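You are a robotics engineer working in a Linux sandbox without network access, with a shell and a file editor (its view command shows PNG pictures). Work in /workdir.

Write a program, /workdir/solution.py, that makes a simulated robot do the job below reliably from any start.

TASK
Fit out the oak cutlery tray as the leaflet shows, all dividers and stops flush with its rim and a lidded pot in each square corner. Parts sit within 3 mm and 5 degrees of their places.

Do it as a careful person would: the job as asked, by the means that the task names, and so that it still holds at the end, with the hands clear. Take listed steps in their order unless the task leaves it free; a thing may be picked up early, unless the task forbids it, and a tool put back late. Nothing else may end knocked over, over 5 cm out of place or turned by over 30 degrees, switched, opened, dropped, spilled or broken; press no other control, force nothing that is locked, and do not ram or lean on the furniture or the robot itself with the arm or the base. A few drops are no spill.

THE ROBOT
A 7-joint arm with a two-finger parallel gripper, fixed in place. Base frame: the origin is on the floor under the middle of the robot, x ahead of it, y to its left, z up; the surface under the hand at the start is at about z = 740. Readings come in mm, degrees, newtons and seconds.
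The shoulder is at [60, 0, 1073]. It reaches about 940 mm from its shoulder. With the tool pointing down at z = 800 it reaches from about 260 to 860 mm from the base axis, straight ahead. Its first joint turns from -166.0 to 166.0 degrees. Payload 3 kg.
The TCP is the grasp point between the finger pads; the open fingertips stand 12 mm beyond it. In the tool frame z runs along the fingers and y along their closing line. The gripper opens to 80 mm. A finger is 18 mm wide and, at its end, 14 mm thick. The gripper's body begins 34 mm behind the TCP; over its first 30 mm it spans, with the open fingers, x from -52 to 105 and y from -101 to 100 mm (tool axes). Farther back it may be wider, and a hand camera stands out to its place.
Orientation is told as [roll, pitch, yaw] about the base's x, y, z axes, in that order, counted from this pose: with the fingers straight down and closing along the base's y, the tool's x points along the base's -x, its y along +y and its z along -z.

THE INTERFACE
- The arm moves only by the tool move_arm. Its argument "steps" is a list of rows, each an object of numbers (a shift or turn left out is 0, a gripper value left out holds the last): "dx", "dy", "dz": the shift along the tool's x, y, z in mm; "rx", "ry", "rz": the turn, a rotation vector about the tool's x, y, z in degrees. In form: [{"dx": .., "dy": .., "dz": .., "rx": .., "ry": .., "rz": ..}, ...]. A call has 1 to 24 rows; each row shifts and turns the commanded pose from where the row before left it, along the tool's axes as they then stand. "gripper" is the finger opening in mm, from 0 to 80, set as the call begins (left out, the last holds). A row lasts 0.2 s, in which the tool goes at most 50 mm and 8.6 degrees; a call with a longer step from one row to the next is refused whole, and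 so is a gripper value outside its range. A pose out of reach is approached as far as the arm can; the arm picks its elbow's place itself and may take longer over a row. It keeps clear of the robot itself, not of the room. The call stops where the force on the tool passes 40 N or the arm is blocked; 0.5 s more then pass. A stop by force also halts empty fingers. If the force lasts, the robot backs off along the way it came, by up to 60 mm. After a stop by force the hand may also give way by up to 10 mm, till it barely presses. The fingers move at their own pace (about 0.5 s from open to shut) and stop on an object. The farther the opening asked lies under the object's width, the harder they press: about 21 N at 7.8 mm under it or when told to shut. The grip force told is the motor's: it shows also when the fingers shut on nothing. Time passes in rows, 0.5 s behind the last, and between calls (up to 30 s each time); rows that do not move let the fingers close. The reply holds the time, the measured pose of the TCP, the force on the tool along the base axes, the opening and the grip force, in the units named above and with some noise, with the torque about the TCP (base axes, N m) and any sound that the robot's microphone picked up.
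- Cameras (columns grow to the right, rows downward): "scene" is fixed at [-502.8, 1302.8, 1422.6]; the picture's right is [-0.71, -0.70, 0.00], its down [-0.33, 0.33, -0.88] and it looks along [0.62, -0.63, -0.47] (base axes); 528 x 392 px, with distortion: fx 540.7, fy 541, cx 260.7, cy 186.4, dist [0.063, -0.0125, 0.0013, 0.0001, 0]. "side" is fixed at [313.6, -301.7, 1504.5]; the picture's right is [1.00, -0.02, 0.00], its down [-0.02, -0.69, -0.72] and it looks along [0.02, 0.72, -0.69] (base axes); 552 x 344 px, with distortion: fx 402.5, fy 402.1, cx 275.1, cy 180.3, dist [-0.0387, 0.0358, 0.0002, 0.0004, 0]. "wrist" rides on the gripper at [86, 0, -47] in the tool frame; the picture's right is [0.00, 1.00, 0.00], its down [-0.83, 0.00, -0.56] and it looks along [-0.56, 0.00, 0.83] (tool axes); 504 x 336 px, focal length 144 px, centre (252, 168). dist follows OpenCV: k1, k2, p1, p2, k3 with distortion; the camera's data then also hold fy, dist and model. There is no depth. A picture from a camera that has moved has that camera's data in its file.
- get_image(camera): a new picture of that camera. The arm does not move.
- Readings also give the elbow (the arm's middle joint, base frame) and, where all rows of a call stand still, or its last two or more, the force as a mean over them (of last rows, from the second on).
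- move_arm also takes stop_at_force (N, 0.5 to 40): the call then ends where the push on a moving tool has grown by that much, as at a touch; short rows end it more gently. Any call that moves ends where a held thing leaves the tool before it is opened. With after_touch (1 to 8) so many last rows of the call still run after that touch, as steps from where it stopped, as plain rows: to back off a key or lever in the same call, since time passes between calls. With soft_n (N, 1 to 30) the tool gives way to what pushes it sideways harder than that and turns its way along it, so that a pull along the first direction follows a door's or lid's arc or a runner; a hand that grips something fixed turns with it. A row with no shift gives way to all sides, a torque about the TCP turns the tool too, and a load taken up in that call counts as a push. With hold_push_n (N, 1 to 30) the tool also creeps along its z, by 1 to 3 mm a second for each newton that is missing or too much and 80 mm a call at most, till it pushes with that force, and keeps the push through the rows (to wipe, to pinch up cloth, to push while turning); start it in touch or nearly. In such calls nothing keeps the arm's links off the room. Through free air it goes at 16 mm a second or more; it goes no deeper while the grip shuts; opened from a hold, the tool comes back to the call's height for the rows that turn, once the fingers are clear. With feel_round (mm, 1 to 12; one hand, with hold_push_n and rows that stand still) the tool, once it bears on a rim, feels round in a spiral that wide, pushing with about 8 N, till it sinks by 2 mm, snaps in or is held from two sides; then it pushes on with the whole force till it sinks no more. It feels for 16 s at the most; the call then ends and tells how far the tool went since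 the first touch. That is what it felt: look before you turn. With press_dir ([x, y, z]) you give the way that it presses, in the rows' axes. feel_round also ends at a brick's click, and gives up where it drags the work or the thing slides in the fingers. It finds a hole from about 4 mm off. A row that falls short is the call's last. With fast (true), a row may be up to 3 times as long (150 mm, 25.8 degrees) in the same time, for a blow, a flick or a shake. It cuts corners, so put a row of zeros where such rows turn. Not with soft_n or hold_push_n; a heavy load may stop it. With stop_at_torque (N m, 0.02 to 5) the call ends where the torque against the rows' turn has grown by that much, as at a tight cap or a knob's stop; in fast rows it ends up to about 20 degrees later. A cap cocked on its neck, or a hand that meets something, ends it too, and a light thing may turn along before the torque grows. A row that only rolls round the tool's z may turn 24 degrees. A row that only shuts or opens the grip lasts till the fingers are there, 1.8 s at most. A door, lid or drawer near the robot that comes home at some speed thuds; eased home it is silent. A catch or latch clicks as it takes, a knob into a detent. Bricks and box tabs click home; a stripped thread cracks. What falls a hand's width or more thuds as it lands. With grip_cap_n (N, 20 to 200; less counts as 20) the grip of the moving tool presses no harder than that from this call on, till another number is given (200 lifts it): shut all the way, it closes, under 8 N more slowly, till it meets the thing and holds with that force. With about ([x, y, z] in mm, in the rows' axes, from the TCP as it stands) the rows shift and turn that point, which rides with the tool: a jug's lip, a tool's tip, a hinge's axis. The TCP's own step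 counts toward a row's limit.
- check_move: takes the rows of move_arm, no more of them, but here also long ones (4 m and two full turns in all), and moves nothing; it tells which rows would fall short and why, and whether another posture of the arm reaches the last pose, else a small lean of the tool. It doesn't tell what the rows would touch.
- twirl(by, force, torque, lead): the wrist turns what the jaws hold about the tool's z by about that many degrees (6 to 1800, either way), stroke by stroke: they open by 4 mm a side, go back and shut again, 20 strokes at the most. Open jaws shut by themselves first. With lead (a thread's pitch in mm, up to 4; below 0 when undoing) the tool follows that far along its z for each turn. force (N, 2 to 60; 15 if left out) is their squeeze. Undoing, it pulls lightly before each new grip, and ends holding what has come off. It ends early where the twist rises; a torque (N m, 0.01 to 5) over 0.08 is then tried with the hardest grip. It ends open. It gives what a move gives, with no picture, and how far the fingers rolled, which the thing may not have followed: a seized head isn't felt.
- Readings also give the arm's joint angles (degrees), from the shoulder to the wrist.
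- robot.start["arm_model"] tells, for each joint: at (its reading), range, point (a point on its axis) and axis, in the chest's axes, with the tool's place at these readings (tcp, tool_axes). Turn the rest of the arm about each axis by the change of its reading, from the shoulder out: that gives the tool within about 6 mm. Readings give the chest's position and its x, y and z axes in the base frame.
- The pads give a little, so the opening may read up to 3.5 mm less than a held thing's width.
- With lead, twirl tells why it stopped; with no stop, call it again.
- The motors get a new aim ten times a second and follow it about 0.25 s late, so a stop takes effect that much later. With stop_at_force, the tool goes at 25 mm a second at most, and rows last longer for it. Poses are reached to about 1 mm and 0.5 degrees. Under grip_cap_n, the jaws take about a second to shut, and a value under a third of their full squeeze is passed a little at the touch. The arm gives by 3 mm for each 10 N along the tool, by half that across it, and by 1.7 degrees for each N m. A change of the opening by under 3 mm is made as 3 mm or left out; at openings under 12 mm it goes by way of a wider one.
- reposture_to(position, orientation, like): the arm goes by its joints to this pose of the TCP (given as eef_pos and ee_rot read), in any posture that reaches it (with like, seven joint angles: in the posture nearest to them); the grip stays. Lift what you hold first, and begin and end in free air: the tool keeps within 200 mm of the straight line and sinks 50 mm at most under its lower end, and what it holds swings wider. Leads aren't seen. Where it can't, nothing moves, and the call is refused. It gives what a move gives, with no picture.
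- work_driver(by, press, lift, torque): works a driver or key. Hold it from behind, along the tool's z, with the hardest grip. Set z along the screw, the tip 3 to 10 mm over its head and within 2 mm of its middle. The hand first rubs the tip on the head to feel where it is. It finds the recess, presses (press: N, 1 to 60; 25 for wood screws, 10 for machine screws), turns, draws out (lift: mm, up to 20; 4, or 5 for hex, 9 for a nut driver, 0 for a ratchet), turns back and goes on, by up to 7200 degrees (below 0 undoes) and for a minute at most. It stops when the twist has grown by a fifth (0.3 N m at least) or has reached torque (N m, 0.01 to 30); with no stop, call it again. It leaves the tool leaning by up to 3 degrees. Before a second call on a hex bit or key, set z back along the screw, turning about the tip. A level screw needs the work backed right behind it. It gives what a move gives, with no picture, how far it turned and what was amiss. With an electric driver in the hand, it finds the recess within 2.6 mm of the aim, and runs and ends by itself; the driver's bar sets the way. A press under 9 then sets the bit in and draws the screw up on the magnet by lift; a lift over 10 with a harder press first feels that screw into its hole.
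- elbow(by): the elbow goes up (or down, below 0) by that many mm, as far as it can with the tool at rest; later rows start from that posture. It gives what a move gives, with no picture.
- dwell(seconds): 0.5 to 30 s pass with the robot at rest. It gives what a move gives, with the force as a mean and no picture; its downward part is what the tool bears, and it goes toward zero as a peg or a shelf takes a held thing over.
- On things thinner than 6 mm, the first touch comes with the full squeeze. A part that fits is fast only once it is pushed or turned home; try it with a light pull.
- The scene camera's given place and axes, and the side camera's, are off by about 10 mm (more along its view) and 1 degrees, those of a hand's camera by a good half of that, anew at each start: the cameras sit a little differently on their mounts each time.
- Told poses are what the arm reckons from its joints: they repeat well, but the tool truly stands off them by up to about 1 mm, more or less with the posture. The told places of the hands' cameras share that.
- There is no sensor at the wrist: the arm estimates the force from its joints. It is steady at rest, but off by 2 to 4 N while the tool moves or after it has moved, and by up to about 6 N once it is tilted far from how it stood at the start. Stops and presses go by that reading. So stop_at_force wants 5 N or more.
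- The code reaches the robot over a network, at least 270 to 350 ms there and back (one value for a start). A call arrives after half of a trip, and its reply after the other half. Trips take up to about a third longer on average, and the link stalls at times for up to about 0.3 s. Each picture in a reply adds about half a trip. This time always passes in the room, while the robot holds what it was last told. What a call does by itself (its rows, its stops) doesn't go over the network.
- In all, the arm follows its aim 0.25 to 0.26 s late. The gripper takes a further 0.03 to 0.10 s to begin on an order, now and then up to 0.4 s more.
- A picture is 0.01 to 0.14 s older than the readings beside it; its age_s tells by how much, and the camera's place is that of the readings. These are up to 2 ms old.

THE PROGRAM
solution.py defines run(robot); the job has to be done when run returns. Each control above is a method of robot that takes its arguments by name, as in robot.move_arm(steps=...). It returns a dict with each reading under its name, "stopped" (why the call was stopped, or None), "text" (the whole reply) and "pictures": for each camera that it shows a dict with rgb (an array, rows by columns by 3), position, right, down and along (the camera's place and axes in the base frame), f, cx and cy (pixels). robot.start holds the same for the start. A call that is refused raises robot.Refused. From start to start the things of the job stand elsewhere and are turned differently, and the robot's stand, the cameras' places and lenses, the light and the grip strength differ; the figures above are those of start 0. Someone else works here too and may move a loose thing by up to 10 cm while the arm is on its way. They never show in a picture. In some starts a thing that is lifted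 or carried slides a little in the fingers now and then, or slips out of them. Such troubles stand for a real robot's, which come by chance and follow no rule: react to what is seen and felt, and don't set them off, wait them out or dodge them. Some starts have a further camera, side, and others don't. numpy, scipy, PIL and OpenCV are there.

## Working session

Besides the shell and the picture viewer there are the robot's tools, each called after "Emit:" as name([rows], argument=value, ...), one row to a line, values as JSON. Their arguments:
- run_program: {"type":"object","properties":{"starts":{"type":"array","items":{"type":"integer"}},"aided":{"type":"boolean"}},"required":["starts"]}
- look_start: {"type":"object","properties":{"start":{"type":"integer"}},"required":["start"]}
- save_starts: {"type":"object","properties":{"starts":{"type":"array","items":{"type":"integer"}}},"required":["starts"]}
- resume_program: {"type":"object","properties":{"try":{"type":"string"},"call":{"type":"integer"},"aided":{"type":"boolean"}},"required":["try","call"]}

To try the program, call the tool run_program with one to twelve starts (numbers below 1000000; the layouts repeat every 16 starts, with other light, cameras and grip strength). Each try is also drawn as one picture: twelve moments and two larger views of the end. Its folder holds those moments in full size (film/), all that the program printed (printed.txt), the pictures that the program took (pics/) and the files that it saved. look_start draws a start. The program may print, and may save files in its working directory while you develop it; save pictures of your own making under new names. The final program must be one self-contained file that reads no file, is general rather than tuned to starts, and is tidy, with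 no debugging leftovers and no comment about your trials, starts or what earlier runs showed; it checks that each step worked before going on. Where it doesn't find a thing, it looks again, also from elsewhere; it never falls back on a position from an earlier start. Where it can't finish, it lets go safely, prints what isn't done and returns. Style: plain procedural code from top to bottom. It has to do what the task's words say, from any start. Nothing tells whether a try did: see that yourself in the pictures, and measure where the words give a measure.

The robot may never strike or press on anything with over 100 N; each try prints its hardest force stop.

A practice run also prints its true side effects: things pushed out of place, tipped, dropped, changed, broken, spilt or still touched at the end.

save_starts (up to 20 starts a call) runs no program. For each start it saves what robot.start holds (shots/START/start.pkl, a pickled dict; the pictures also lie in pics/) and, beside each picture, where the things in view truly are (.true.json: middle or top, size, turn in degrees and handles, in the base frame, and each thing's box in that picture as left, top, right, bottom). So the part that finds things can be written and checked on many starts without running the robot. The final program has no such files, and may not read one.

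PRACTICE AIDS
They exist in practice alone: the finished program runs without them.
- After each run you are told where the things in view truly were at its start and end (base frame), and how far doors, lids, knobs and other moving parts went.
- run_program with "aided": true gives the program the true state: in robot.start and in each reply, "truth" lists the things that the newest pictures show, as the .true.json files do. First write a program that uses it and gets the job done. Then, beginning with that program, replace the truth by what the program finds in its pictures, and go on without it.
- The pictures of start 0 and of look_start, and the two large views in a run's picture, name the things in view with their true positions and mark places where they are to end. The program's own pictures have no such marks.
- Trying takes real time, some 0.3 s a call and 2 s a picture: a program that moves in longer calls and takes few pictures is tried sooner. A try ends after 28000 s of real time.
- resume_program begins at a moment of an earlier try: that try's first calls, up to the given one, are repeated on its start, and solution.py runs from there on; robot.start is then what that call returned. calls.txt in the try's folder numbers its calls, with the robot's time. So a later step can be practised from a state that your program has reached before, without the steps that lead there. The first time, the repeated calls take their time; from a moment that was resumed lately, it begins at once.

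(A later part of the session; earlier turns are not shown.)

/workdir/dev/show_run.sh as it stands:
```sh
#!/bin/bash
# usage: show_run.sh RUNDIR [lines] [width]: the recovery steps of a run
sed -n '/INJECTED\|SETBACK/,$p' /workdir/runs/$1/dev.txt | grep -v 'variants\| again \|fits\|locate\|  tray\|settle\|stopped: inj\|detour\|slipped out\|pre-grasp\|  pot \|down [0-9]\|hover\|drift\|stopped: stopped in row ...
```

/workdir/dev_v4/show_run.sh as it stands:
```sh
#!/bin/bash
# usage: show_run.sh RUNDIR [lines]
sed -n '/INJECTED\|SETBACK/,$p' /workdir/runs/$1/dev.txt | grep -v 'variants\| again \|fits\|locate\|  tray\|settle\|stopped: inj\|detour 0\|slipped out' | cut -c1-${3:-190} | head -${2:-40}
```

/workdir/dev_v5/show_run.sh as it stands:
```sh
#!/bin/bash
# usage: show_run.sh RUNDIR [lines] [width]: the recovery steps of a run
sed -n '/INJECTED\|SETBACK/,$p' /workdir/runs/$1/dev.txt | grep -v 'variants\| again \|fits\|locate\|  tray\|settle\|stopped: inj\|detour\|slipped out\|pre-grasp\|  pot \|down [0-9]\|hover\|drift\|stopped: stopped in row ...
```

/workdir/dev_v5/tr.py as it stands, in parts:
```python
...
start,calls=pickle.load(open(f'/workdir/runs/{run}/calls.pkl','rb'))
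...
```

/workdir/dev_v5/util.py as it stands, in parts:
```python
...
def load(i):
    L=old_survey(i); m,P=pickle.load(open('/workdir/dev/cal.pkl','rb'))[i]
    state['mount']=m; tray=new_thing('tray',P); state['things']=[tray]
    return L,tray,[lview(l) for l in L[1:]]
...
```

Emit:
run_program(starts=[45,48,49,50], aided=true)

```text
start 45: the program ran to its end; ended at 1757 s after 848 calls; force stops 0; side effects: none; picture: runs/022_start45/film.png
truly, at the start (base frame, mm): cross divider middle [492.0, 315.0, 766.0], turned 45.0 degrees; housed divider middle [87.0, 679.0, 766.0], turned -45.0 degrees; plain divider middle [153.0, 613.0, 766.0], turned -45.0 degrees; plain divider middle [54.0, 712.0, 766.0], turned -45.0 degrees; housed divider middle [120.0, 646.0, 766.0], turned -45.0 degrees; lane stop middle [438.0, 156.0, 766.0], turned -45.0 degrees; walnut pot middle [575.0, 131.0, 768.0], turned -150.0 degrees; pot lid middle [486.0, 195.0, 753.0], turned 12.0 degrees; lane stop middle [506.0, 88.0, 766.0], turned -45.0 degrees; walnut pot middle [717.0, 195.0, 768.0], turned 157.0 degrees; pot lid middle [689.0, 455.0, 753.0], turned 52.0 degrees; oak cutlery tray middle [322.0, 463.0, 765.0], turned -45.0 degrees
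truly, at the end (base frame, mm): cross divider middle [369.0, 513.0, 768.0], turned 135.0 degrees; housed divider middle [252.0, 533.0, 768.0], turned -45.0 degrees; plain divider middle [298.0, 487.0, 768.0], turned -45.0 degrees; plain divider middle [344.0, 441.0, 768.0], turned -45.0 degrees; housed divider middle [391.0, 395.0, 768.0], turned -45.0 degrees; lane stop middle [203.0, 532.0, 768.0], turned -45.0 degrees; walnut pot middle [300.0, 628.0, 774.0], turned -46.0 degrees; pot lid middle [486.0, 443.0, 808.0], turned 135.0 degrees; lane stop middle [390.0, 346.0, 768.0], turned -45.0 degrees; walnut pot middle [486.0, 443.0, 774.0], turned -135.0 degrees; pot lid middle [300.0, 628.0, 808.0], turned 43.0 degrees; oak cutlery tray middle [321.0, 464.0, 765.0], turned -45.0 degrees; leaflet middle [483.0, 721.0, 873.0], turned -41.0 degrees
cross divider: it slipped out of the fingers
lane stop: it slipped out of the fingers
lane stop: it slipped out of the fingers
lane stop: it slipped out of the fingers
pot: it slipped out of the fingers
pot: the arm fell short
pot: it slipped out of the fingers
lid: it slipped out of the fingers
The tray is fitted out.

start 48: the program ran to its end; ended at 1190 s after 645 calls; force stops 0; side effects: none; picture: runs/022_start48/film.png
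truly, at the start (base frame, mm): cross divider middle [457.0, 351.0, 766.0], turned 45.0 degrees; housed divider middle [52.0, 714.0, 766.0], turned -45.0 degrees; plain divider middle [118.0, 648.0, 766.0], turned -45.0 degrees; plain divider middle [19.0, 747.0, 766.0], turned -45.0 degrees; housed divider middle [85.0, 681.0, 766.0], turned -45.0 degrees; lane stop middle [403.0, 191.0, 766.0], turned -45.0 degrees; walnut pot middle [566.0, 276.0, 768.0], turned 7.0 degrees; pot lid middle [481.0, 216.0, 753.0], turned -37.0 degrees; lane stop middle [470.0, 124.0, 766.0], turned -45.0 degrees; walnut pot middle [677.0, 246.0, 768.0], turned 94.0 degrees; pot lid middle [579.0, 114.0, 753.0], turned 126.0 degrees
truly, at the end (base frame, mm): cross divider middle [335.0, 547.0, 768.0], turned 135.0 degrees; housed divider middle [217.0, 568.0, 768.0], turned -45.0 degrees; plain divider middle [264.0, 521.0, 768.0], turned -45.0 degrees; plain divider middle [310.0, 476.0, 768.0], turned -45.0 degrees; housed divider middle [356.0, 429.0, 768.0], turned -45.0 degrees; lane stop middle [169.0, 567.0, 768.0], turned -45.0 degrees; walnut pot middle [266.0, 662.0, 774.0], turned 45.0 degrees; pot lid middle [266.0, 662.0, 808.0], turned 45.0 degrees; lane stop middle [355.0, 380.0, 768.0], turned -45.0 degrees; walnut pot middle [452.0, 477.0, 774.0], turned 45.0 degrees; pot lid middle [451.0, 478.0, 808.0], turned 135.0 degrees; oak cutlery tray middle [287.0, 499.0, 765.0], turned -45.0 degrees; leaflet middle [500.0, 763.0, 873.0], turned -62.0 degrees
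lane stop: it slipped out of the fingers
lane stop: it slipped out of the fingers
pot: it slipped out of the fingers
pot: it is no longer where it was
lid: it slipped out of the fingers
The tray is fitted out.

start 49: the program ran to its end; ended at 1475 s after 724 calls; force stops 0; side effects: none; picture: runs/022_start49/film.png
truly, at the start (base frame, mm): cross divider middle [671.0, -175.0, 766.0], turned 0.0 degrees; housed divider middle [642.0, 369.0, 766.0], turned -90.0 degrees; plain divider middle [642.0, 275.0, 766.0], turned -90.0 degrees; plain divider middle [642.0, 415.0, 766.0], turned -90.0 degrees; housed divider middle [642.0, 322.0, 766.0], turned -90.0 degrees; lane stop middle [520.0, -250.0, 766.0], turned -90.0 degrees; walnut pot middle [811.0, -366.0, 768.0], turned -56.0 degrees; pot lid middle [546.0, -440.0, 753.0], turned -35.0 degrees; lane stop middle [520.0, -345.0, 766.0], turned -90.0 degrees; walnut pot middle [704.0, -287.0, 768.0], turned -40.0 degrees; pot lid middle [715.0, -390.0, 753.0], turned 140.0 degrees; oak cutlery tray middle [655.0, 50.0, 765.0], turned -90.0 degrees
truly, at the end (base frame, mm): cross divider middle [724.0, 51.0, 768.0], turned 90.0 degrees; housed divider middle [655.0, 149.0, 768.0], turned -90.0 degrees; plain divider middle [656.0, 84.0, 768.0], turned -90.0 degrees; plain divider middle [655.0, 18.0, 768.0], turned -90.0 degrees; housed divider middle [655.0, -47.0, 768.0], turned -90.0 degrees; lane stop middle [620.0, 183.0, 768.0], turned 90.0 degrees; walnut pot middle [757.0, -81.0, 774.0], turned -180.0 degrees; pot lid middle [757.0, -81.0, 808.0], turned 0.0 degrees; lane stop middle [620.0, -81.0, 768.0], turned -90.0 degrees; walnut pot middle [757.0, 182.0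, 774.0], turned -90.0 degrees; pot lid middle [757.0, 181.0, 808.0], turned -180.0 degrees; oak cutlery tray middle [655.0, 51.0, 765.0], turned -90.0 degrees; leaflet middle [983.0, -25.0, 873.0], turned -81.0 degrees
lane stop: it slipped out of the fingers
lane stop: it slipped out of the fingers
lane stop: it slipped out of the fingers
pot: it slipped out of the fingers
pot: it is no longer where it was
The tray is fitted out.

start 50: the program ran to its end; ended at 2150 s after 1043 calls; force stops 0; side effects: none; picture: runs/022_start50/film.png
truly, at the start (base frame, mm): cross divider middle [528.0, 421.0, 766.0], turned 45.0 degrees; housed divider middle [123.0, 785.0, 766.0], turned -45.0 degrees; plain divider middle [189.0, 719.0, 766.0], turned -45.0 degrees; plain divider middle [90.0, 818.0, 766.0], turned -45.0 degrees; housed divider middle [156.0, 752.0, 766.0], turned -45.0 degrees; lane stop middle [474.0, 262.0, 766.0], turned -45.0 degrees; walnut pot middle [657.0, 130.0, 768.0], turned -21.0 degrees; pot lid middle [731.0, 463.0, 753.0], turned -168.0 degrees; lane stop middle [541.0, 194.0, 766.0], turned -45.0 degrees; walnut pot middle [553.0, 324.0, 768.0], turned 101.0 degrees; pot lid middle [611.0, 399.0, 753.0], turned 107.0 degrees; oak cutlery tray middle [357.0, 569.0, 765.0], turned -45.0 degrees
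truly, at the end (base frame, mm): cross divider middle [407.0, 620.0, 768.0], turned 135.0 degrees; housed divider middle [289.0, 641.0, 768.0], turned -45.0 degrees; plain divider middle [335.0, 594.0, 768.0], turned -45.0 degrees; plain divider middle [381.0, 548.0, 768.0], turned -45.0 degrees; housed divider middle [428.0, 502.0, 768.0], turned -45.0 degrees; lane stop middle [240.0, 640.0, 768.0], turned -45.0 degrees; walnut pot middle [523.0, 551.0, 774.0], turned 45.0 degrees; pot lid middle [336.0, 735.0, 808.0], turned -43.0 degrees; lane stop middle [427.0, 453.0, 768.0], turned 135.0 degrees; walnut pot middle [336.0, 735.0, 774.0], turned 135.0 degrees; pot lid middle [523.0, 551.0, 808.0], turned 135.0 degrees; oak cutlery tray middle [358.0, 571.0, 765.0], turned -45.0 degrees; leaflet middle [561.0, 857.0, 873.0], turned -59.0 degrees
lane stop: it slipped out of the fingers
lane stop: it slipped out of the fingers
lane stop: it slipped out of the fingers
pot: it slipped out of the fingers
pot: it slipped out of the fingers
pot: it slipped out of the fingers
lid: it slipped out of the fingers
The tray is fitted out.
```

```bash
cd /workdir/dev; for r in 45 48; do echo == $r; ./show_run.sh 022_start$r 70 140 | grep -v 'seated\|^c[0-9]* plan'; done
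```

```text
== 45
c89 found True [478.3 322.9 765.1 53.5 -129.0 -73.6] up -0.5 [cross divider [1.1 -0.2 0.0] 45.0 121]
c89 make room lid
c95 gripped 13.0 13.0 [-0.2 -0.0 -0.5 0.0 0.0 -0.0] [0.0 0.0 0.0 0.0 0.0 0.0]
c109 set down [-0.2 -0.4 0.0 -0.1 -0.0 0.1] [0.2 0.1 -0.3]
c117 gripped 7.6 8.0 [-1.0 0.4 -0.9 -0.1 -0.0 0.1] [0.0 3.9 0.1 30.0 0.0 -0.0]
c129 set down [-0.5 0.5 -0.6 0.0 -0.1 -0.1] [-2.5 -0.9 2.4]
c144 found True [560.6 279.0 744.1 29.7 -82.3 -118.6] up 0.3 [cross divider [0.5 0.1 -0.8] 40.0 69]
c151 gripped 8.5 8.0 [-0.4 0.5 -0.6 -0.0 -0.2 0.1] [0.0 -6.0 2.4 -45.0 0.0 0.0]
c204 gripped 8.0 8.0 [-0.7 0.3 -0.4 -0.0 -0.0 0.0] [0.0 0.0 0.0 0.0 0.0 0.0]
c255 gripped 8.0 8.0 [0.0 -0.1 -0.2 -0.0 0.0 0.2] [0.0 0.0 0.0 0.0 0.0 0.0]
c295 gripped 8.0 8.0 [0.5 -0.0 -0.1 0.1 -0.1 -0.1] [0.0 0.0 0.0 0.0 0.0 0.0]
c328 gripped 8.0 8.0 [0.2 -0.2 0.6 0.0 0.3 -0.0] [0.0 0.0 0.0 0.0 0.0 0.0]
c366 gripped 8.0 8.0 [0.1 -0.0 -0.2 0.1 0.2 0.0] [0.0 0.0 0.0 0.0 0.0 0.0]
c369 INJECTED DROP stop [342.7 313.1 846.8]
c384 found True [358.8 286.0 782.7 -51.4 22.5 129.6] up 0.7 [lane stop [1.0 0.2 -0.5] -41.0 44]
c390 gripped 8.0 8.0 [-0.3 0.3 -0.0 0.0 -0.2 0.2] [0.0 0.0 0.0 0.0 0.0 0.0]
c422 gripped 8.0 8.0 [-0.1 -0.0 0.1 0.1 0.1 -0.3] [0.0 0.0 0.0 0.0 0.0 0.0]
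c436 found True [504.5 90.0 744.1 -0.0 0.3 -44.7] up 1.0 [lane stop [1.3 -1.0 -0.1] -45.0 0]
c442 gripped 8.0 8.0 [0.4 -0.1 0.8 -0.0 0.0 -0.3] [0.0 0.0 0.0 0.0 0.0 0.0]
c445 INJECTED DROP stop [476.4 159.2 846.2]
c459 found True [456.2 106.6 742.6 -43.3 48.7 -86.5] up 0.5 [lane stop [1.1 -0.6 -0.2] 84.0 58]
c465 gripped 64.8 64.6 [0.0 0.0 0.1 -0.0 0.1 0.0] [0.0 0.0 0.0 0.0 0.0 0.0]
c479 set down [0.0 -0.3 -0.1 0.1 0.0 0.1] [1.3 1.1 -0.1]
c495 found True [550.3 299.7 742.8 -57.1 -22.5 39.1] up 0.5 [lane stop [0.7 -0.6 0.2] -137.0 60]
c495    righting 4.9 [34.6 30.6 36.5 32.5] 0.5
c495 slide [294.9 49.2 19.0 180.0 -0.2 0.0] [-36.5 0.0 0.0] False
c499    slid [2.8 -0.1 0.1 0.1 0.2 0.0] [5.2 -2.9 -0.3]
c515 found True [531.1 320.6 740.3 -0.4 0.3 44.8] up 1.0 [lane stop [0.8 -0.8 -0.3] -135.0 0]
c521 gripped 7.3 8.0 [-0.4 0.0 0.4 0.0 -0.0 -0.1] [0.0 0.0 0.0 0.0 0.0 0.0]
c557 gripped 55.4 56.0 [-0.1 0.1 -0.0 0.3 0.1 -0.1] [0.0 0.0 0.0 0.0 0.0 0.0]
c560 INJECTED DROP pot [421.7 418.0 866.1]
c575 found True [417.2 405.4 783.7 39.4 -5.0 101.1] up 0.8 [walnut pot [1.5 -0.1 -0.8] -81.0 34]
c580 gripped 55.4 56.0 [0.4 0.4 0.5 -0.0 -0.2 0.2] [0.0 0.0 0.0 0.0 0.0 0.0]
c582 short [163.8 -94.4 -89.5 111.1 -79.9 82.6 -26.9] [120.6 37.1 -6.1 -6.5 -15.3 13.9]
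c584 unwound [36.3 -30.5 17.2 132.3 8.7 77.1 -38.2]
c584 SETBACK pot the arm fell short
c595 set down [-0.2 0.5 0.5 0.1 0.1 -0.0] [0.1 -0.4 -0.1]
c611 found True [417.1 404.4 783.7 39.6 -5.3 102.3] up 0.8 [walnut pot [0.5 -0.2 -0.8] -80.0 34]
c616 gripped 55.4 56.0 [0.1 0.0 -0.1 -0.0 0.2 -0.0] [0.0 0.0 0.0 0.0 0.0 0.0]
c651 gripped 55.4 56.0 [0.0 -0.2 -0.1 -0.0 -0.0 -0.3] [0.0 0.0 0.0 0.0 0.0 0.0]
c654 INJECTED DROP pot [478.4 411.8 872.4]
c681 found True [552.0 418.9 768.4 99.9 -42.6 100.3] up 0.0 [walnut pot [0.5 -0.7 -0.5] 44.0 90]
c688 gripped 55.6 56.0 [-0.6 -0.5 -0.0 -0.1 0.0 -0.0] [0.0 0.0 0.0 0.0 0.0 0.0]
== 48
c317 INJECTED DROP stop [350.9 276.6 845.5]
c332 found True [383.1 231.8 740.2 0.0 -0.1 -24.3] up 1.0 [lane stop [-0.0 0.1 -0.2] -24.0 0]
c337 gripped 8.0 8.0 [0.5 0.1 -0.0 0.0 -0.0 0.1] [0.0 0.0 0.0 0.0 0.0 0.0]
c375 gripped 8.0 8.0 [0.0 -0.4 0.1 -0.2 -0.1 -0.2] [0.0 0.0 0.0 0.0 0.0 0.0]
c378 INJECTED DROP stop [450.9 171.5 847.0]
c393 found True [462.0 142.4 754.1 -10.5 -26.6 -43.1] up 0.8 [lane stop [0.4 0.4 0.4] -44.0 28]
c398 gripped 8.0 8.0 [-0.2 -0.1 -0.0 -0.2 -0.0 0.1] [0.0 0.0 0.0 0.0 0.0 0.0]
c430 gripped 55.5 56.0 [0.4 0.6 0.0 -0.0 -0.0 -0.1] [0.0 0.0 0.0 0.0 0.0 0.0]
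c477 gripped 55.5 56.0 [0.2 0.4 0.0 0.0 0.0 0.2] [0.0 0.0 0.0 0.0 0.0 0.0]
c480 INJECTED DROP pot [526.0 374.7 872.7]
c494 found True [552.9 351.9 739.5 0.5 -0.0 -22.2] up 1.0 [walnut pot [0.1 0.2 0.4] 68.0 0]
c498 SETBACK pot it is no longer where it was
c511 found True [607.9 369.3 739.3 0.3 0.6 -21.6] up 1.0 [walnut pot [-0.1 -0.1 0.6] 68.0 0]
c517 gripped 55.5 56.0 [0.3 0.0 0.6 0.0 -0.1 0.1] [0.0 0.0 0.0 0.0 0.0 0.0]
c551 gripped 12.7 13.0 [-0.0 0.3 0.4 -0.0 -0.0 -0.0] [0.0 0.0 0.0 0.0 0.0 0.0]
c580 gripped 12.7 13.0 [0.3 0.0 -0.1 -0.0 -0.1 -0.0] [0.0 0.0 0.0 0.0 0.0 0.0]
c583 INJECTED DROP lid [489.1 320.0 865.9]
c597 found True [501.7 289.6 740.6 2.0 -1.4 42.0] up 1.0 [pot lid [1.3 0.9 -0.8] 132.0 0]
c603 gripped 12.7 13.0 [-0.6 0.4 0.2 -0.2 -0.1 0.0] [0.0 0.0 0.0 0.0 0.0 -0.0]
c645 END []
```

```bash
cd /workdir/dev; for r in 49 50; do echo == $r; ./show_run.sh 022_start$r 120 140 | grep -v 'seated\|^c[0-9]* plan'; done
```

```text
== 49
c276 INJECTED DROP stop [607.1 103.7 846.5]
c291 found True [594.6 72.8 784.4 17.6 50.5 -84.5] up 0.6 [lane stop [0.2 -0.0 -1.0] -101.0 49]
c299 gripped 8.0 8.0 [-0.1 0.8 -0.0 0.0 0.1 0.0] [0.0 -0.2 -0.5 -15.0 0.0 0.0]
c347 gripped 8.0 8.0 [-0.0 1.3 1.0 0.0 0.1 -0.1] [0.0 0.0 0.0 0.0 0.0 0.0]
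c350 INJECTED DROP stop [534.2 -313.1 845.0]
c364 found True [528.0 -283.6 772.2 70.7 67.3 -70.9] up 0.0 [lane stop [-0.2 -0.3 -0.5] 177.0 90]
c370 gripped 44.0 44.0 [0.5 -0.0 0.3 -0.0 0.2 -0.1] [0.0 0.0 0.0 0.0 0.0 0.0]
c386 found True [578.0 -274.2 744.3 59.8 -81.5 -83.2] up 0.0 [lane stop [-0.1 -0.5 -0.6] -108.0 90]
c392 gripped 63.8 64.6 [-0.5 0.5 -0.0 -0.3 0.1 0.1] [0.0 0.0 0.0 0.0 0.0 0.0]
c405 set down [-1.0 0.2 0.0 -0.0 -0.2 0.0] [0.2 0.2 -1.9]
c420 found True [566.9 -225.2 742.7 -0.0 -87.2 -157.3] up 0.5 [lane stop [0.0 -0.4 -0.3] -180.0 122]
c420    righting 5.1 [29.5 33.7 29.6 33.8] 0.5
c420 slide [292.4 -89.7 19.0 180.0 -0.0 0.0] [-33.8 0.0 0.0] False
c424    slid [3.9 -0.1 0.2 -0.1 0.3 0.2] [-0.5 -7.1 1.3]
c440 found True [567.3 -199.5 739.8 0.2 0.6 179.5] up 1.0 [lane stop [-0.4 -0.5 0.1] 180.0 180]
c446 gripped 7.5 8.0 [0.1 0.2 0.0 -0.2 0.0 -0.1] [0.0 0.0 0.0 0.0 0.0 0.0]
c481 gripped 55.5 56.0 [0.2 0.7 0.1 -0.1 -0.0 0.3] [0.0 0.0 0.0 0.0 0.0 0.0]
c484 INJECTED DROP pot [723.5 83.8 866.7]
c511 found True [701.4 50.9 775.7 -130.1 -0.1 121.9] up -0.0 [walnut pot [-1.5 -0.5 0.0] -53.0 90]
c515 SETBACK pot it is no longer where it was
c528 found True [700.2 51.1 774.4 -128.0 -0.0 126.3] up -0.0 [walnut pot [-0.2 -0.2 -0.0] -53.0 90]
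c533 gripped 55.5 56.0 [-0.0 -0.3 -0.2 0.0 0.0 -0.2] [-0.0 0.0 0.0 0.0 0.0 0.0]
c547 set down [0.9 -0.0 -0.3 -0.1 -0.2 0.0] [-0.9 0.9 -3.2]
c563 found True [604.9 -270.1 740.1 0.5 -0.2 73.9] up 1.0 [walnut pot [-0.0 -0.5 -0.1] -106.0 0]
c569 gripped 55.5 56.0 [0.4 -0.3 0.4 -0.0 0.1 0.1] [0.0 0.0 0.0 0.0 0.0 0.0]
c607 gripped 56.0 56.0 [-0.1 -0.6 0.1 0.0 -0.0 -0.1] [-0.0 0.0 0.0 0.0 0.0 0.0]
c620 set down [-0.1 0.0 -0.0 0.1 -0.1 -0.2] [-0.3 -0.3 0.9]
c627 gripped 55.5 56.0 [0.1 -0.1 -0.0 0.1 0.1 0.1] [0.0 0.0 0.0 0.0 0.0 0.0]
c658 gripped 13.0 13.0 [0.4 -0.0 -0.3 -0.0 0.2 0.3] [0.0 0.0 0.0 0.0 0.0 0.0]
c687 gripped 13.0 13.0 [-0.8 0.0 0.4 -0.1 0.0 0.2] [0.0 0.0 0.0 0.0 0.0 -0.0]
c724 END []
== 50
c329 INJECTED DROP stop [345.6 476.7 845.3]
c344 found True [334.3 476.4 778.7 35.5 83.6 -35.2] up 0.0 [lane stop [-0.8 0.1 -1.1] -136.0 90]
c344 make room pot
c350 gripped 55.1 56.0 [0.0 0.1 0.7 0.1 -0.1 -0.0] [0.0 0.0 0.0 0.0 0.0 0.0]
c353 INJECTED DROP pot [620.1 210.2 881.0]
c367 found True [629.9 220.7 740.3 0.1 0.0 -45.0] up 1.0 [walnut pot [0.0 0.3 -0.3] 45.0 0]
c372 gripped 8.1 8.0 [-0.3 -0.2 0.0 -0.0 0.0 -0.2] [0.0 0.0 0.0 0.0 0.0 0.0]
c385 set down [-0.1 -0.1 0.4 0.0 -0.0 -0.1] [0.8 1.6 3.2]
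c400 found True [512.2 318.7 744.4 -41.2 -101.0 100.3] up -0.0 [lane stop [-0.7 -0.2 -0.3] -45.0 90]
c400    slides 16 49 83 [[22 247.5] [22 247.5] [22 270.0] [22 270.0]]
c400 slide [286.3 -89.5 20.3 142.8 -109.5 0.0] [-0.0 30.0 0.0] True
c405    slid [0.6 0.6 0.1 0.0 0.0 -0.2] [-2.8 -2.2 6.7]
c419 found True [530.0 336.8 744.6 -42.0 -101.5 100.8] up -0.0 [lane stop [-0.6 -0.2 -0.4] -45.0 90]
c425 gripped 63.7 64.6 [0.3 0.0 0.3 0.1 0.1 0.0] [0.0 0.0 0.0 0.0 0.0 0.0]
c438 set down [-0.4 -0.2 0.7 0.3 -0.1 0.0] [1.0 1.8 2.8]
c453 found True [491.9 310.0 742.9 -56.6 -23.7 41.6] up 0.5 [lane stop [-0.3 -0.2 0.0] -135.0 120]
c453    righting 5.4 [36.6 32.6 35.6 31.5] 0.5
c453 slide [295.2 -89.8 19.0 180.0 -0.0 0.0] [-36.6 0.0 0.0] False
c457    slid [3.4 0.7 0.3 0.1 0.1 0.0] [7.6 -7.2 0.1]
c473 found True [471.8 329.7 740.2 -0.4 0.6 44.8] up 1.0 [lane stop [-0.9 -0.0 -0.2] -135.0 180]
c479 gripped 7.3 8.0 [-0.2 0.1 0.7 -0.0 -0.0 0.0] [0.0 0.0 0.0 0.0 0.0 0.0]
c524 gripped 8.1 8.0 [-0.3 0.0 0.1 -0.2 0.0 -0.1] [0.0 0.0 0.0 0.0 0.0 0.0]
c527 INJECTED DROP stop [522.3 242.5 847.0]
c542 found True [528.4 219.7 773.0 -35.5 -85.0 -35.9] up -0.0 [lane stop [-0.0 0.5 -0.9] -45.0 90]
c547 gripped 8.1 8.0 [-0.0 -0.3 0.4 0.0 -0.1 -0.1] [0.0 0.0 0.0 0.0 0.0 0.0]
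c560 set down [0.0 -0.3 0.6 -0.1 0.1 -0.0] [0.7 0.3 1.8]
c575 found True [512.4 319.4 744.8 85.4 -35.2 -35.8] up -0.0 [lane stop [-0.7 0.0 -0.6] -45.0 90]
c580 gripped 42.9 44.0 [-0.0 0.3 0.5 0.1 -0.0 0.0] [0.0 0.0 0.0 0.0 0.0 0.0]
c593 set down [-0.3 1.8 0.8 -0.1 0.0 0.3] [-1.6 0.6 5.9]
c608 found True [491.2 307.2 743.0 28.1 -71.0 -120.9] up 0.4 [lane stop [-0.1 -0.2 -0.7] -137.0 119]
c608    righting 4.8 [34.6 38.5 32.5 36.4] 0.4
c608 slide [297.1 -89.8 19.0 180.0 -0.0 0.0] [-38.5 0.0 0.0] False
c612    slid [-0.2 0.3 0.8 0.1 -0.0 -0.3] [-0.9 -1.7 0.6]
c641 found True [553.9 317.1 744.2 41.3 -99.6 -100.8] up 0.0 [lane stop [-0.2 -0.5 -0.5] -134.0 90]
c646 gripped 63.7 64.6 [-0.2 0.1 0.7 0.0 -0.1 -0.1] [0.0 0.0 0.0 0.0 0.0 0.0]
c660 set down [0.4 0.4 0.0 -0.0 -0.0 0.2] [-0.3 0.0 1.8]
c675 found True [490.0 312.1 742.6 28.0 -65.2 -119.9] up 0.5 [lane stop [-0.6 0.1 -0.6] 47.0 58]
c675    righting 4.8 [28.1 32.4 29.9 34.2] 0.5
c675 slide [292.8 -89.8 19.0 180.0 -0.0 0.0] [-34.2 0.0 0.0] False
c679    slid [3.5 0.1 0.5 0.1 0.2 0.0] [5.8 -6.2 1.0]
c695 found True [471.9 330.3 740.5 -0.3 -0.2 -135.3] up 1.0 [lane stop [-0.0 -0.4 -0.5] 45.0 0]
c701 gripped 8.1 8.0 [0.5 0.1 0.3 0.1 -0.2 0.1] [0.0 0.0 0.0 0.0 0.0 0.0]
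c740 gripped 55.1 56.0 [-0.4 0.4 -0.3 0.0 0.0 0.1] [0.0 0.0 0.0 0.0 0.0 0.0]
c754 found True [639.8 222.6 740.3 0.1 0.3 -42.8] up 1.0 None
c760 gripped 55.1 56.0 [-0.1 0.2 -0.1 0.3 -0.0 0.1] [0.0 0.0 0.0 0.0 0.0 0.0]
c774 found True [643.1 242.1 740.3 0.3 0.0 -51.6] up 1.0 None
c780 gripped 55.1 56.0 [-0.2 0.1 -0.1 -0.0 -0.2 0.0] [0.0 0.0 0.0 0.0 0.0 0.0]
c825 gripped 55.4 56.0 [0.0 -0.2 0.3 -0.2 0.1 -0.1] [0.0 0.0 0.0 0.0 0.0 0.0]
c829 INJECTED DROP pot [503.1 531.0 867.6]
c851 found True [504.0 532.3 785.6 -51.9 22.6 -40.9] up 0.5 [walnut pot [-0.5 -0.4 -0.5] -45.0 55]
c856 gripped 55.6 56.0 [-0.2 0.0 -0.4 0.0 -0.2 -0.3] [0.0 0.0 0.0 0.0 -0.0 0.0]
c873 set down [0.0 0.0 0.8 0.2 0.1 -0.0] [2.2 1.0 5.4]
c881 gripped 55.1 56.0 [-0.1 -0.3 0.5 0.1 0.3 -0.0] [0.0 0.0 0.0 0.0 0.0 0.0]
c917 gripped 12.7 13.0 [0.4 0.5 0.8 -0.1 0.0 -0.1] [0.0 -0.0 0.0 -0.0 -0.0 -0.0]
c933 found True [667.7 322.8 741.5 -1.0 1.6 63.0] up 1.0 [pot lid [-0.9 -0.2 -1.7] -116.0 0]
c939 gripped 12.7 13.0 [-0.1 -0.0 0.6 -0.0 0.0 0.0] [0.0 0.0 0.0 0.0 0.0 0.0]
c993 found True [611.2 399.0 741.0 3.5 -1.7 106.0] up 1.0 [pot lid [-0.6 0.6 -1.2] 107.0 0]
c999 gripped 12.7 13.0 [-0.2 0.5 -0.4 0.2 0.1 0.0] [0.0 0.0 0.0 0.0 0.0 -0.0]
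c1043 END []
```

```bash
cd /workdir/dev; grep -n '' ../runs/022_start50/dev.txt | sed -n '/ c73[0-9] /,/ c785 /p' | cut -c1-200 | grep -v 'variants\|locate' | head -30; cat tr.py; python3 - <<'EOF'
import pickle,numpy as np
np.set_printoptions(suppress=True,linewidth=200,precision=0)
s,c=pickle.load(open('/workdir/runs/022_start45/calls.pkl','rb'))
last=None
for k,(n,kw,r) in enumerate(c):
    if 'joint angles' in r and n!='dwell' and (k%25==0 or 556<k<590): print(k+1,n,np.array(r['joint angles']),np.array(r['elbow']),np.array(r['eef_pos']),np.array(r['ee_rot']))
EOF
```

```text
244:1493s c734    tray 0.64 [-0.06 0.03 0.24 0.16 0.01 -0.02]
245:1493s c734 seated stop 163 [0.55 0.49] [0.46 0.47 0.36 0.37] True
246:1493s c734 plan pot 78 [0 1 1 2 3 3 3 3]
247:1503s c738 pre-grasp pot 164 0.55 [-0.16 0.67 -0.54 -0.04 -0.02 0.79]
248:1508s c740 gripped 55.10 56.00 [-0.42 0.40 -0.30 0.09 0.06 0.14] [0.00 0.00 0.00 0.00 0.00 0.00]
249:1510s c741 stopped: stopped in row 3: the held thing left the tool; the commande [0.30 -0.70 -1.10] [630.90 221.40 842.30]
250:1510s c741 SETBACK pot it slipped out of the fingers
251:1536s c754 again pot 165 [630.78 221.27 790.00 0.25 -0.10 -44.40]
254:1536s c754 found True [639.83 222.65 740.31 0.17 0.31 -42.87] up 1.00 None
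255:1536s c754 plan pot 76 [0 1 1 2 3 3 3 3]
256:1552s c758 pre-grasp pot 169 0.58 [-0.29 0.10 -0.19 -0.13 -0.02 0.57]
257:1557s c760 gripped 55.10 56.00 [-0.13 0.20 -0.18 0.33 -0.08 0.10] [0.00 0.00 0.00 0.00 0.00 0.00]
258:1558s c761 stopped: stopped in row 3: the held thing left the tool; the commande [0.30 -0.20 -1.00] [639.70 222.80 842.00]
259:1558s c761 SETBACK pot it slipped out of the fingers
260:1585s c774 again pot 170 [639.49 222.84 789.82 0.10 0.18 -42.40]
263:1585s c774 found True [643.13 242.17 740.34 0.31 0.08 -51.64] up 1.00 None
264:1585s c774 plan pot 98 [0 1 1 2 2 3 3 3]
265:1601s c778 pre-grasp pot 174 0.57 [-0.09 0.24 -0.43 -0.11 -0.00 0.03]
266:1606s c780 gripped 55.10 56.00 [-0.22 0.10 -0.19 -0.01 -0.28 0.08] [0.00 0.00 0.00 0.00 0.00 0.00]
267:1624s c791    tray 0.58 [0.81 -0.51 0.19 0.08 0.17 -0.23]
268:1624s c791    fits [[0.56 [0.79 1.23 -0.53]] [0.52 [0.78 1.23 -0.52]]]
269:1624s c791 hover pot 177 0.56 [0.79 -0.82 1.23 0.08 -0.53 0.12] 0.00 0
270:1643s c804 settle 6 [0.16 0.30 0.72]
271:1646s c807    fits [[0.57 [0.01 -0.00 -0.01]] [0.53 [0.02 0.01 -0.02]]]
272:1646s c807 down 178 0.57 [-1.60 -0.60 1.60] 33.00 [32.80 32.94 32.67 32.81]
273:1651s c810    fits [[0.55 [0.00 -0.07 0.10]] [0.52 [-0.01 -0.05 0.10]]]
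274:1651s c810 down 179 0.55 [-0.90 0.00 2.80] 7.03 [6.46 6.64 6.24 6.41]
275:1668s c819    tray 0.58 [-0.70 0.32 -0.28 -0.13 -0.02 0.37]
276:1668s c819 seated pot 181 [0.57 0.52] [0.40 0.23 0.73 0.56] True
277:1668s c819 plan pot 94 [0 1 1 3 3 3 4 4]
import sys,pickle,numpy as np
np.set_printoptions(suppress=True,linewidth=200,precision=1)
run,a,b,pat=sys.argv[1],int(sys.argv[2]),int(sys.argv[3]),sys.argv[4]
start,calls=pickle.load(open(f'/workdir/runs/{run}/calls.pkl','rb'))
for k in range(a-1,b):
    n,kw,r=calls[k]
    if n=='get_image': continue
    T=[t for t in r.get('truth') or [] if pat in t['name']]
    print(k+1,n,len(kw.get('steps',[])),np.array(r['eef_pos']),np.array(r['ee_rot']),r['gripper_width'],np.array(r['ft_force']),np.array(r['joint angles']).round().astype(int),[(t['centre'],t['yaw'],t['tilt']) for t in T], [l for l in r['text'].split('\n') if 'heard' in l.lower()],(r['stopped'] or '')[:40])
1 move_arm [ 59.  -1. -24. 125.  -0.  56. -24.] [ 124.   44. 1390.] [ 489.  308. 1034.] [ 0.  0. 60.]
76 move_arm [ 41.  18.  -2. 132.   2.  30. -20.] [ 196.  115. 1347.] [472. 332. 847.] [ 0. -0. 57.]
151 move_arm [ 70.  60. -39.  88.  12.  43.  -2.] [ 213.  270. 1175.] [642. 394. 781.] [-25.   0.  40.]
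176 move_arm [ 78.  34.  -8. 105.   6.  43. -67.] [ 122.  237. 1289.] [272. 606. 846.] [  1.   1. 134.]
226 move_arm [ 91.  18. -22. 140.  15.  24.  12.] [  88.  169. 1351.] [252. 445. 828.] [-0. -0. 44.]
251 move_arm [110.  41. -18.  98.  18.  43.  38.] [  -8.  259. 1259.] [ 11. 669. 828.] [ 0.  0. 45.]
276 move_arm [ 88.  19. -25. 143.  23.  21.  -3.] [ 102.  171. 1348.] [300. 398. 811.] [ 0. -0. 45.]
376 move_arm [ 87. -14. -42. 158. -16.  34.  12.] [ 114.  -18. 1395.] [320. 287. 913.] [-0.  0. 48.]
451 move_arm [ 97. -31. -81. 151. -46.  45.  33.] [ 159. -143. 1350.] [444. 146. 913.] [ 0.  0. 21.]
501 move_arm [ 148.  -66. -111.  115.  -76.   62.  -59.] [ 357.  -92. 1172.] [542. 312. 803.] [ -0.   0. 135.]
558 move_arm [ 125.  -53. -110.  125.  -66.   55.   26.] [ 278. -176. 1241.] [576. 133. 842.] [ 0.  0. 30.]
559 move_arm [ 156.  -59. -104.  122.  -69.   64.   -3.] [ 350.  -42. 1218.] [430. 402. 866.] [-0.  0. 93.]
560 move_arm [ 158.  -60. -104.  121.  -69.   64.   -5.] [ 353.  -29. 1215.] [422. 418. 866.] [-0.  0. 96.]
561 move_arm [ 158.  -60. -104.  121.  -69.   64.   -5.] [ 353.  -29. 1215.] [422. 418. 866.] [-0.  0. 96.]
562 move_arm [ 157.  -59. -102.  121.  -67.   66.   -6.] [ 348.  -33. 1224.] [422. 418. 886.] [-0.  0. 96.]
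563 move_arm [ 161.  -33. -104.  124.  -40.   55.  110.] [ 264.   13. 1328.] [392. 436. 952.] [ -0.   0. -31.]
564 move_arm [ 164.  -38. -108.  124.  -47.   54.  115.] [ 289.   15. 1305.] [392. 436. 914.] [ -0.   0. -31.]
567 move_arm [150. -51. -97. 129. -61.  62.  40.] [ 320.  -54. 1262.] [398. 391. 913.] [ 0.  0. 49.]
570 move_arm [151. -65. -95. 120. -70.  74. -51.] [ 354.  -67. 1199.] [448. 395. 913.] [  0.   0. 139.]
573 move_arm [ 160.  -74.  -92.  113.  -76.   82. -133.] [ 375.  -30. 1155.] [447. 442. 914.] [  -0.   -0. -136.]
576 move_arm [ 140.  -78. -102.  122.  -51.   58.  -40.] [ 350. -141. 1124.] [458. 364. 868.] [ 20. -29. 100.]
579 move_arm [ 144.  -79. -107.  122.  -55.   53.  -38.] [ 361. -122. 1112.] [438. 385. 826.] [ 19. -28. 100.]
580 move_arm [ 144.  -79. -107.  122.  -55.   53.  -38.] [ 361. -122. 1112.] [438. 385. 826.] [ 19. -28. 100.]
581 move_arm [ 142.  -76. -101.  123.  -51.   56.  -37.] [ 354. -128. 1134.] [438. 384. 876.] [ 19. -28. 100.]
582 move_arm [164. -94. -90. 111. -80.  83. -27.] [ 386.   -9. 1049.] [378. 497. 873.] [  9. -15. 120.]
583 move_arm [164. -59. -79.  98. -42.  88. -34.] [ 334.    5. 1250.] [ 378.  495. 1141.] [  9. -14. 120.]
584 reposture_to [ 36. -30.  17. 132.   9.  77. -38.] [ -29.  -35. 1385.] [ 276.  337. 1173.] [-0.  0. 87.]
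585 move_arm [ 33.  18.   4. 125.  42.  53. -99.] [ 204.   99. 1349.] [439. 374. 891.] [ 19. -28. 100.]
588 move_arm [ 33.  16.   4. 127.  43.  52. -99.] [ 197.   96. 1353.] [428. 373. 892.] [ 19. -28. 100.]
651 move_arm [ 31.  47. -16.  93.  18.  42. -61.] [ 317.  127. 1229.] [717. 197. 792.] [ 0.  0. 68.]
676 move_arm [  54.   30.  -21.  104.   14.   49. -101.] [ 215.  163. 1310.] [592. 372. 912.] [  0.   0. 128.]
776 move_arm [ 93.  42. -27.  98.  24.  46.  -5.] [  84.  266. 1260.] [298. 628. 843.] [ 0. -0. 60.]
```

```bash
cd /workdir/dev; python3 - <<'EOF'
import pickle,numpy as np,glob
np.set_printoptions(suppress=True,linewidth=200,precision=0)
for d in sorted(glob.glob('/workdir/runs/02[012]_*')):
    s,c=pickle.load(open(d+'/calls.pkl','rb'))
    J=np.array([r['joint angles'] for n,kw,r in c if 'joint angles' in r]); E=np.array([r['elbow'] for n,kw,r in c if 'joint angles' in r])
    print(d[-11:],'start',np.array(s['joint angles']),'min',J.min(0),'max',J.max(0),'elbow z',E[:,2].min())
print([ (j['range']) for j in s['arm_model']['joints']] if 'joints' in s['arm_model'] else s['arm_model'])
EOF
sed -n '/ c97[0-9] /,/ c999 /p' ../runs/022_start50/dev.txt | cut -c1-200 | head -20
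```

```text
020_start20 start [-55. -10.  -2. 140.  -0.  50. -57.] min [ -88.   13.  -46.   28.  -26.    2. -193.] max [ 36.  77.  32. 123.  39.  75.  84.] elbow z 1065.9
020_start34 start [ 26.  -2.   0. 133.   0.  49.  26.] min [  -8.    8.  -13.   50.  -41.   26. -170.] max [ 78.  69.  52. 130.  10.  77. 102.] elbow z 1114.0
020_start36 start [-38. -25.  -2. 157.  -1.  48. -39.] min [ -84.   11.  -19.   50.  -24.   32. -167.] max [ -9.  63.  27. 122.  29.  74.  93.] elbow z 1141.0
020_start37 start [ 28. -13.   0. 142.   0.  51.  28.] min [  -7.    0.    8.   50.  -51.   29. -156.] max [ 81.  67.  68. 139.  -0.  77. 109.] elbow z 1128.9
021_start40 start [ 52.   1.   0. 130.   0.  49.  52.] min [  -1.   -8.  -10.   56.  -36.   10. -172.] max [ 80.  58.  48. 154.   7.  74. 104.] elbow z 1185.0
021_start41 start [ 72. -19.   0. 149.   0.  50.  72.] min [  17.  -20.  -52.   86.  -17.   10. -183.] max [107.  43.  26. 161.  37.  60. 100.] elbow z 1248.9
021_start42 start [  5. -20. -32. 141. -12.  57. -18.] min [ -19.  -20.  -40.   76.  -23.    6. -178.] max [ 64.  45.  32. 166.  37.  65. 101.] elbow z 1244.9
021_start43 start [-56.  -2.  -2. 131.   0.  51. -57.] min [ -83.  -13.    7.   70.  -52.   14. -173.] max [ 14.  61.  70. 156.   8.  67. 112.] elbow z 1162.1
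021_start44 start [ 10. -28.   0. 159.   0.  50.  10.] min [ -19.    8.   12.   49.  -50.   23. -155.] max [ 78.  71.  65. 138.  -3.  78. 108.] elbow z 1112.0
021_start45 start [ 65. -34.   1. 156.   0.  58.  65.] min [  30.   -9.  -82.   57.  -20.   10. -200.] max [107.  70.  30. 154.  73.  72.  96.] elbow z 1129.9
021_start46 start [ 77. -30.   5. 149.   3.  60.  80.] min [  26.    5.  -35.   50.  -18.   20. -172.] max [ 93.  65.  21. 136.  29.  72.  94.] elbow z 1140.0
021_start47 start [ 27.  -8.   0. 141.   0.  47.  27.] min [ -15.  -15.   -1.   55.  -43.   10. -163.] max [ 76.  70.  63. 154.   5.  76. 108.] elbow z 1109.0
022_start45 start [ 65. -34.   1. 156.   0.  58.  65.] min [  28.  -94. -140.   56.  -82.   16. -182.] max [164.  69.  22. 158.  72.  97. 115.] elbow z 1048.9
022_start48 start [ 10. -32.   2. 158.   1.  53.  11.] min [ -28.  -31.  -28.   50.  -90.    8. -177.] max [ 92.  64.  72. 161.  40.  79. 114.] elbow z 1162.0
022_start49 start [  8. -10.   0. 136.   0.  54.   8.] min [ -37.    2.  -76.   50.  -25.  -17. -191.] max [ 68.  73.  31. 140.  64.  83.  95.] elbow z 1107.0
022_start50 start [ 62. -17.  33. 148.  12.  47.  85.] min [  -2.    5.  -81.   48.  -42.   20. -192.] max [122.  77.  47. 139.  92.  99. 104.] elbow z 1084.0
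{'at': [61.66, -16.9, 32.8, 147.96, 12.46, 47.03, 84.77], 'range': [[-164.0, 164.0], [-99.0, 99.0], [-164.0, 164.0], [6.0, 174.0], [-164.0, 164.0], [-33.0, 179.0], [-209.0, 119.0]], 'point': [[60.0, 0.0, 0.0], [60.0, 0.0, 0.0], [16.4, -80.9, 302.4], [8.6, -1.2, 322.5], [21.5, 334.9, 119.8], [21.5, 334.9, 119.8], [29.5, 422.6, 12.8]], 'axis': [[0.0, 0.0, 1.0], [-0.8801, 0.4748, 0.0], [-0.138, -0.2559, 0.9568], [-0.9859, -0.057, -0.1575], [0.0667, 0.7289, -0.6814], [-0.9958, 0.0915, 0.0005], [-0.0004, 0.0004, -1.0]], 'slides': [False, False, False, False, False, False, False], 'tcp': [29.4, 422.6, -87.2], 'tool_axes': [[-1.0, 0.0003, 0.0004], [0.0003, 1.0, 0.0003], [-0.0004, 0.0004, -1.0]]}
```

```bash
cd /workdir/dev; tail -42 ../runs/022_start50/dev.txt | head -24 | cut -c1-200
```

```text
1916s c933 found True [667.77 322.83 741.54 -1.04 1.64 63.07] up 1.00 [pot lid [-0.95 -0.21 -1.78] -116.00 0]
1916s c933 plan lid 232 [-3 -3 -3 -3 -3 -2 -2 -2]
1932s c937 pre-grasp lid 206 0.66 [-0.20 -0.01 -0.39 -0.11 -0.20 0.76]
1938s c939 gripped 12.70 13.00 [-0.11 -0.01 0.65 -0.02 0.05 0.04] [0.00 0.00 0.00 0.00 0.00 0.00]
1956s c950    tray 0.57 [0.20 -0.05 0.53 0.05 -0.02 -0.15]
1956s c950    pot [0.02 0.70 -0.06 -0.02 -0.00 0.10]
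1956s c950    fits [[0.44 [0.32 -1.94 -0.50]] [0.38 [3.10 -2.01 -7.28]]]
1956s c950 hover lid 209 0.44 [0.32 -0.40 -1.94 -0.07 -0.50 3.08] 0.00 0
1963s c955 settle 2 [0.30 0.06 0.21]
1966s c958    fits [[0.55 [-0.30 -0.77 1.20]] [0.51 [2.55 -1.77 -5.43]]]
1966s c958 down 210 0.55 [-0.40 0.00 1.30] -1.00 [-1.18 -1.21 -2.32 -2.34]
1986s c967    tray 0.58 [-0.35 0.30 -0.20 0.11 -0.19 0.19]
1986s c967 seated lid 212 [0.65 0.53] [0.49 0.49 0.67 0.67] True
2012s c980 again lid 213 [357.68 569.09 740.00 0.00 0.00 -45.03]
2012s c980    variants [[0.56 0.97] [0.50 -0.97]]
2012s c980    locate [0.09 0.07 0.06 -0.01] 0.30
2049s c993    variants [[1.00 1.00] [0.50 -1.00]]
2049s c993    locate [0.30 0.30 0.30 0.29] 0.49
2049s c993 found True [611.29 399.01 741.05 3.50 -1.71 106.08] up 1.00 [pot lid [-0.64 0.68 -1.28] 107.00 0]
2049s c993 plan lid 204 [-3 -3 -3 -2 -2 -2 -2 -2]
2065s c997 pre-grasp lid 221 0.46 [0.65 -0.50 -0.22 -0.20 3.01 0.90]
2070s c999 gripped 12.70 13.00 [-0.25 0.59 -0.44 0.20 0.12 0.02] [0.00 0.00 0.00 0.00 0.00 -0.00]
2083s c1009    tray 0.50 [0.37 0.16 0.30 0.22 0.06 -0.11]
2083s c1009    pot [0.29 0.07 -0.08 -0.02 0.07 -0.15]
```

```bash
cd /workdir/dev; head -20 ../runs/022_start50/dev.txt | grep 'lid\|pot\|stop \|tray' | cut -c1-260; for d in ../runs/02[0-2]_*; do echo ${d: -11} $(grep -m1 'c[0-9]* lid \[' $d/dev.txt | cut -c1-150); done
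```

```text
43s c21 tray 0.59 0.86 [-1.32 -2.90 -3.97 -0.11 0.39 0.44] [357.68 569.09 740.00 0.00 0.00 134.97]
130s c69 pot [[0.40 0.60 0.91 523 -98] [0.39 0.59 0.91 312 -35] [0.03 0.23 0.44 199 -47] [0.02 0.23 0.37 -87 289]]
130s c69 stop [[0.42 0.62 0.81 300 -135] [0.41 0.61 0.86 395 -135] [0.00 0.43 0.06 -592 -193] [0.00 0.28 0.08 -99 264]]
130s c69 lid [[0.30 0.50 0.54 340 190] [0.05 0.45 0.22 298 60] [0.00 0.32 0.00 -528 -206] [0.00 0.39 0.00 -217 314]]
130s c69 [[tray 0] [cross 90] [right 90] [left 90] [plain 90] [plain 90] [pot 24] [pot 56] [stop 0] [stop 0] [lid 58] [cross rack 90] [plain rack 90] [plain rack 90] [plain rack 90] [plain rack 90] [stop rack 0] [stop rack 0]]
171s c85    tray 0.56 [-0.06 -0.10 0.17 -0.00 0.04 0.02]
020_start20 123s c69 lid [[0.10 0.52 0.28 464 24] [0.08 0.48 0.27 404 -73] [0.00 0.21 0.00 -199 72] [0.00 0.24 0.00 -201 15]]
020_start34 120s c69 lid [[0.28 0.48 0.58 340 190] [0.12 0.47 0.34 300 60] [0.00 0.29 0.00 -217 312] [0.00 0.30 0.00 -572 -207]]
020_start36 122s c69 lid [[0.22 0.47 0.45 404 -73] [0.16 0.57 0.33 464 24] [0.00 0.28 0.00 -201 30] [0.00 0.34 0.00 -201 65]]
020_start37 122s c69 lid [[0.30 0.51 0.49 388 -73] [0.30 0.50 0.69 514 -21] [0.00 0.37 0.00 -585 -206] [0.00 0.40 0.00 -150 305]]
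021_start40 129s c69 lid [[0.30 0.50 0.58 481 -20] [0.12 0.48 0.33 392 -66] [0.00 0.41 0.00 -203 29] [0.00 0.38 0.00 -203 84]]
021_start41 130s c69 lid [[0.32 0.52 0.56 316 -59] [0.31 0.51 0.52 287 141] [0.01 0.32 0.13 72 296] [0.00 0.35 0.00 -182 257]]
021_start42 127s c69 lid [[0.36 0.57 0.49 443 81] [0.27 0.58 0.42 307 -63] [0.00 0.40 0.00 -166 288] [0.00 0.27 0.00 -202 -51]]
021_start43 128s c69 lid [[0.28 0.48 0.57 420 123] [0.17 0.47 0.40 311 10] [0.00 0.35 0.00 -136 245] [0.00 0.25 0.00 -206 32]]
021_start44 124s c69 lid [[0.36 0.56 0.52 307 85] [0.31 0.51 0.70 400 11] [0.00 0.40 0.00 -260 250] [0.00 0.35 0.00 -524 -206]]
021_start45 130s c69 lid [[0.32 0.53 0.49 264 255] [0.21 0.55 0.39 305 -73] [0.00 0.36 0.00 -197 232] [0.00 0.27 0.00 -203 78]]
021_start46 128s c69 lid [[0.33 0.53 0.61 437 15] [0.33 0.58 0.46 289 -32] [0.00 0.46 0.00 -127 277] [0.00 0.22 0.00 -379 -46]]
021_start47 129s c69 lid [[0.22 0.42 0.69 248 255] [0.18 0.41 0.47 481 -69] [0.00 0.27 0.00 -212 264] [-0.00 0.19 0.00 -204 89]]
022_start45 131s c69 lid [[0.31 0.51 0.59 264 254] [0.23 0.56 0.40 305 -73] [0.00 0.37 0.00 -202 216] [0.00 0.31 0.00 -202 85]]
022_start48 128s c69 lid [[0.31 0.52 0.49 337 -62] [0.25 0.45 0.60 479 -65] [0.00 0.31 0.00 -183 336] [0.00 0.24 0.00 -201 29]]
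022_start49 130s c69 lid [[0.32 0.52 0.76 440 60] [0.25 0.51 0.45 490 -109] [0.00 0.34 0.00 -204 86] [-0.00 0.18 0.00 -375 -48]]
022_start50 130s c69 lid [[0.30 0.50 0.54 340 190] [0.05 0.45 0.22 298 60] [0.00 0.32 0.00 -528 -206] [0.00 0.39 0.00 -217 314]]
```

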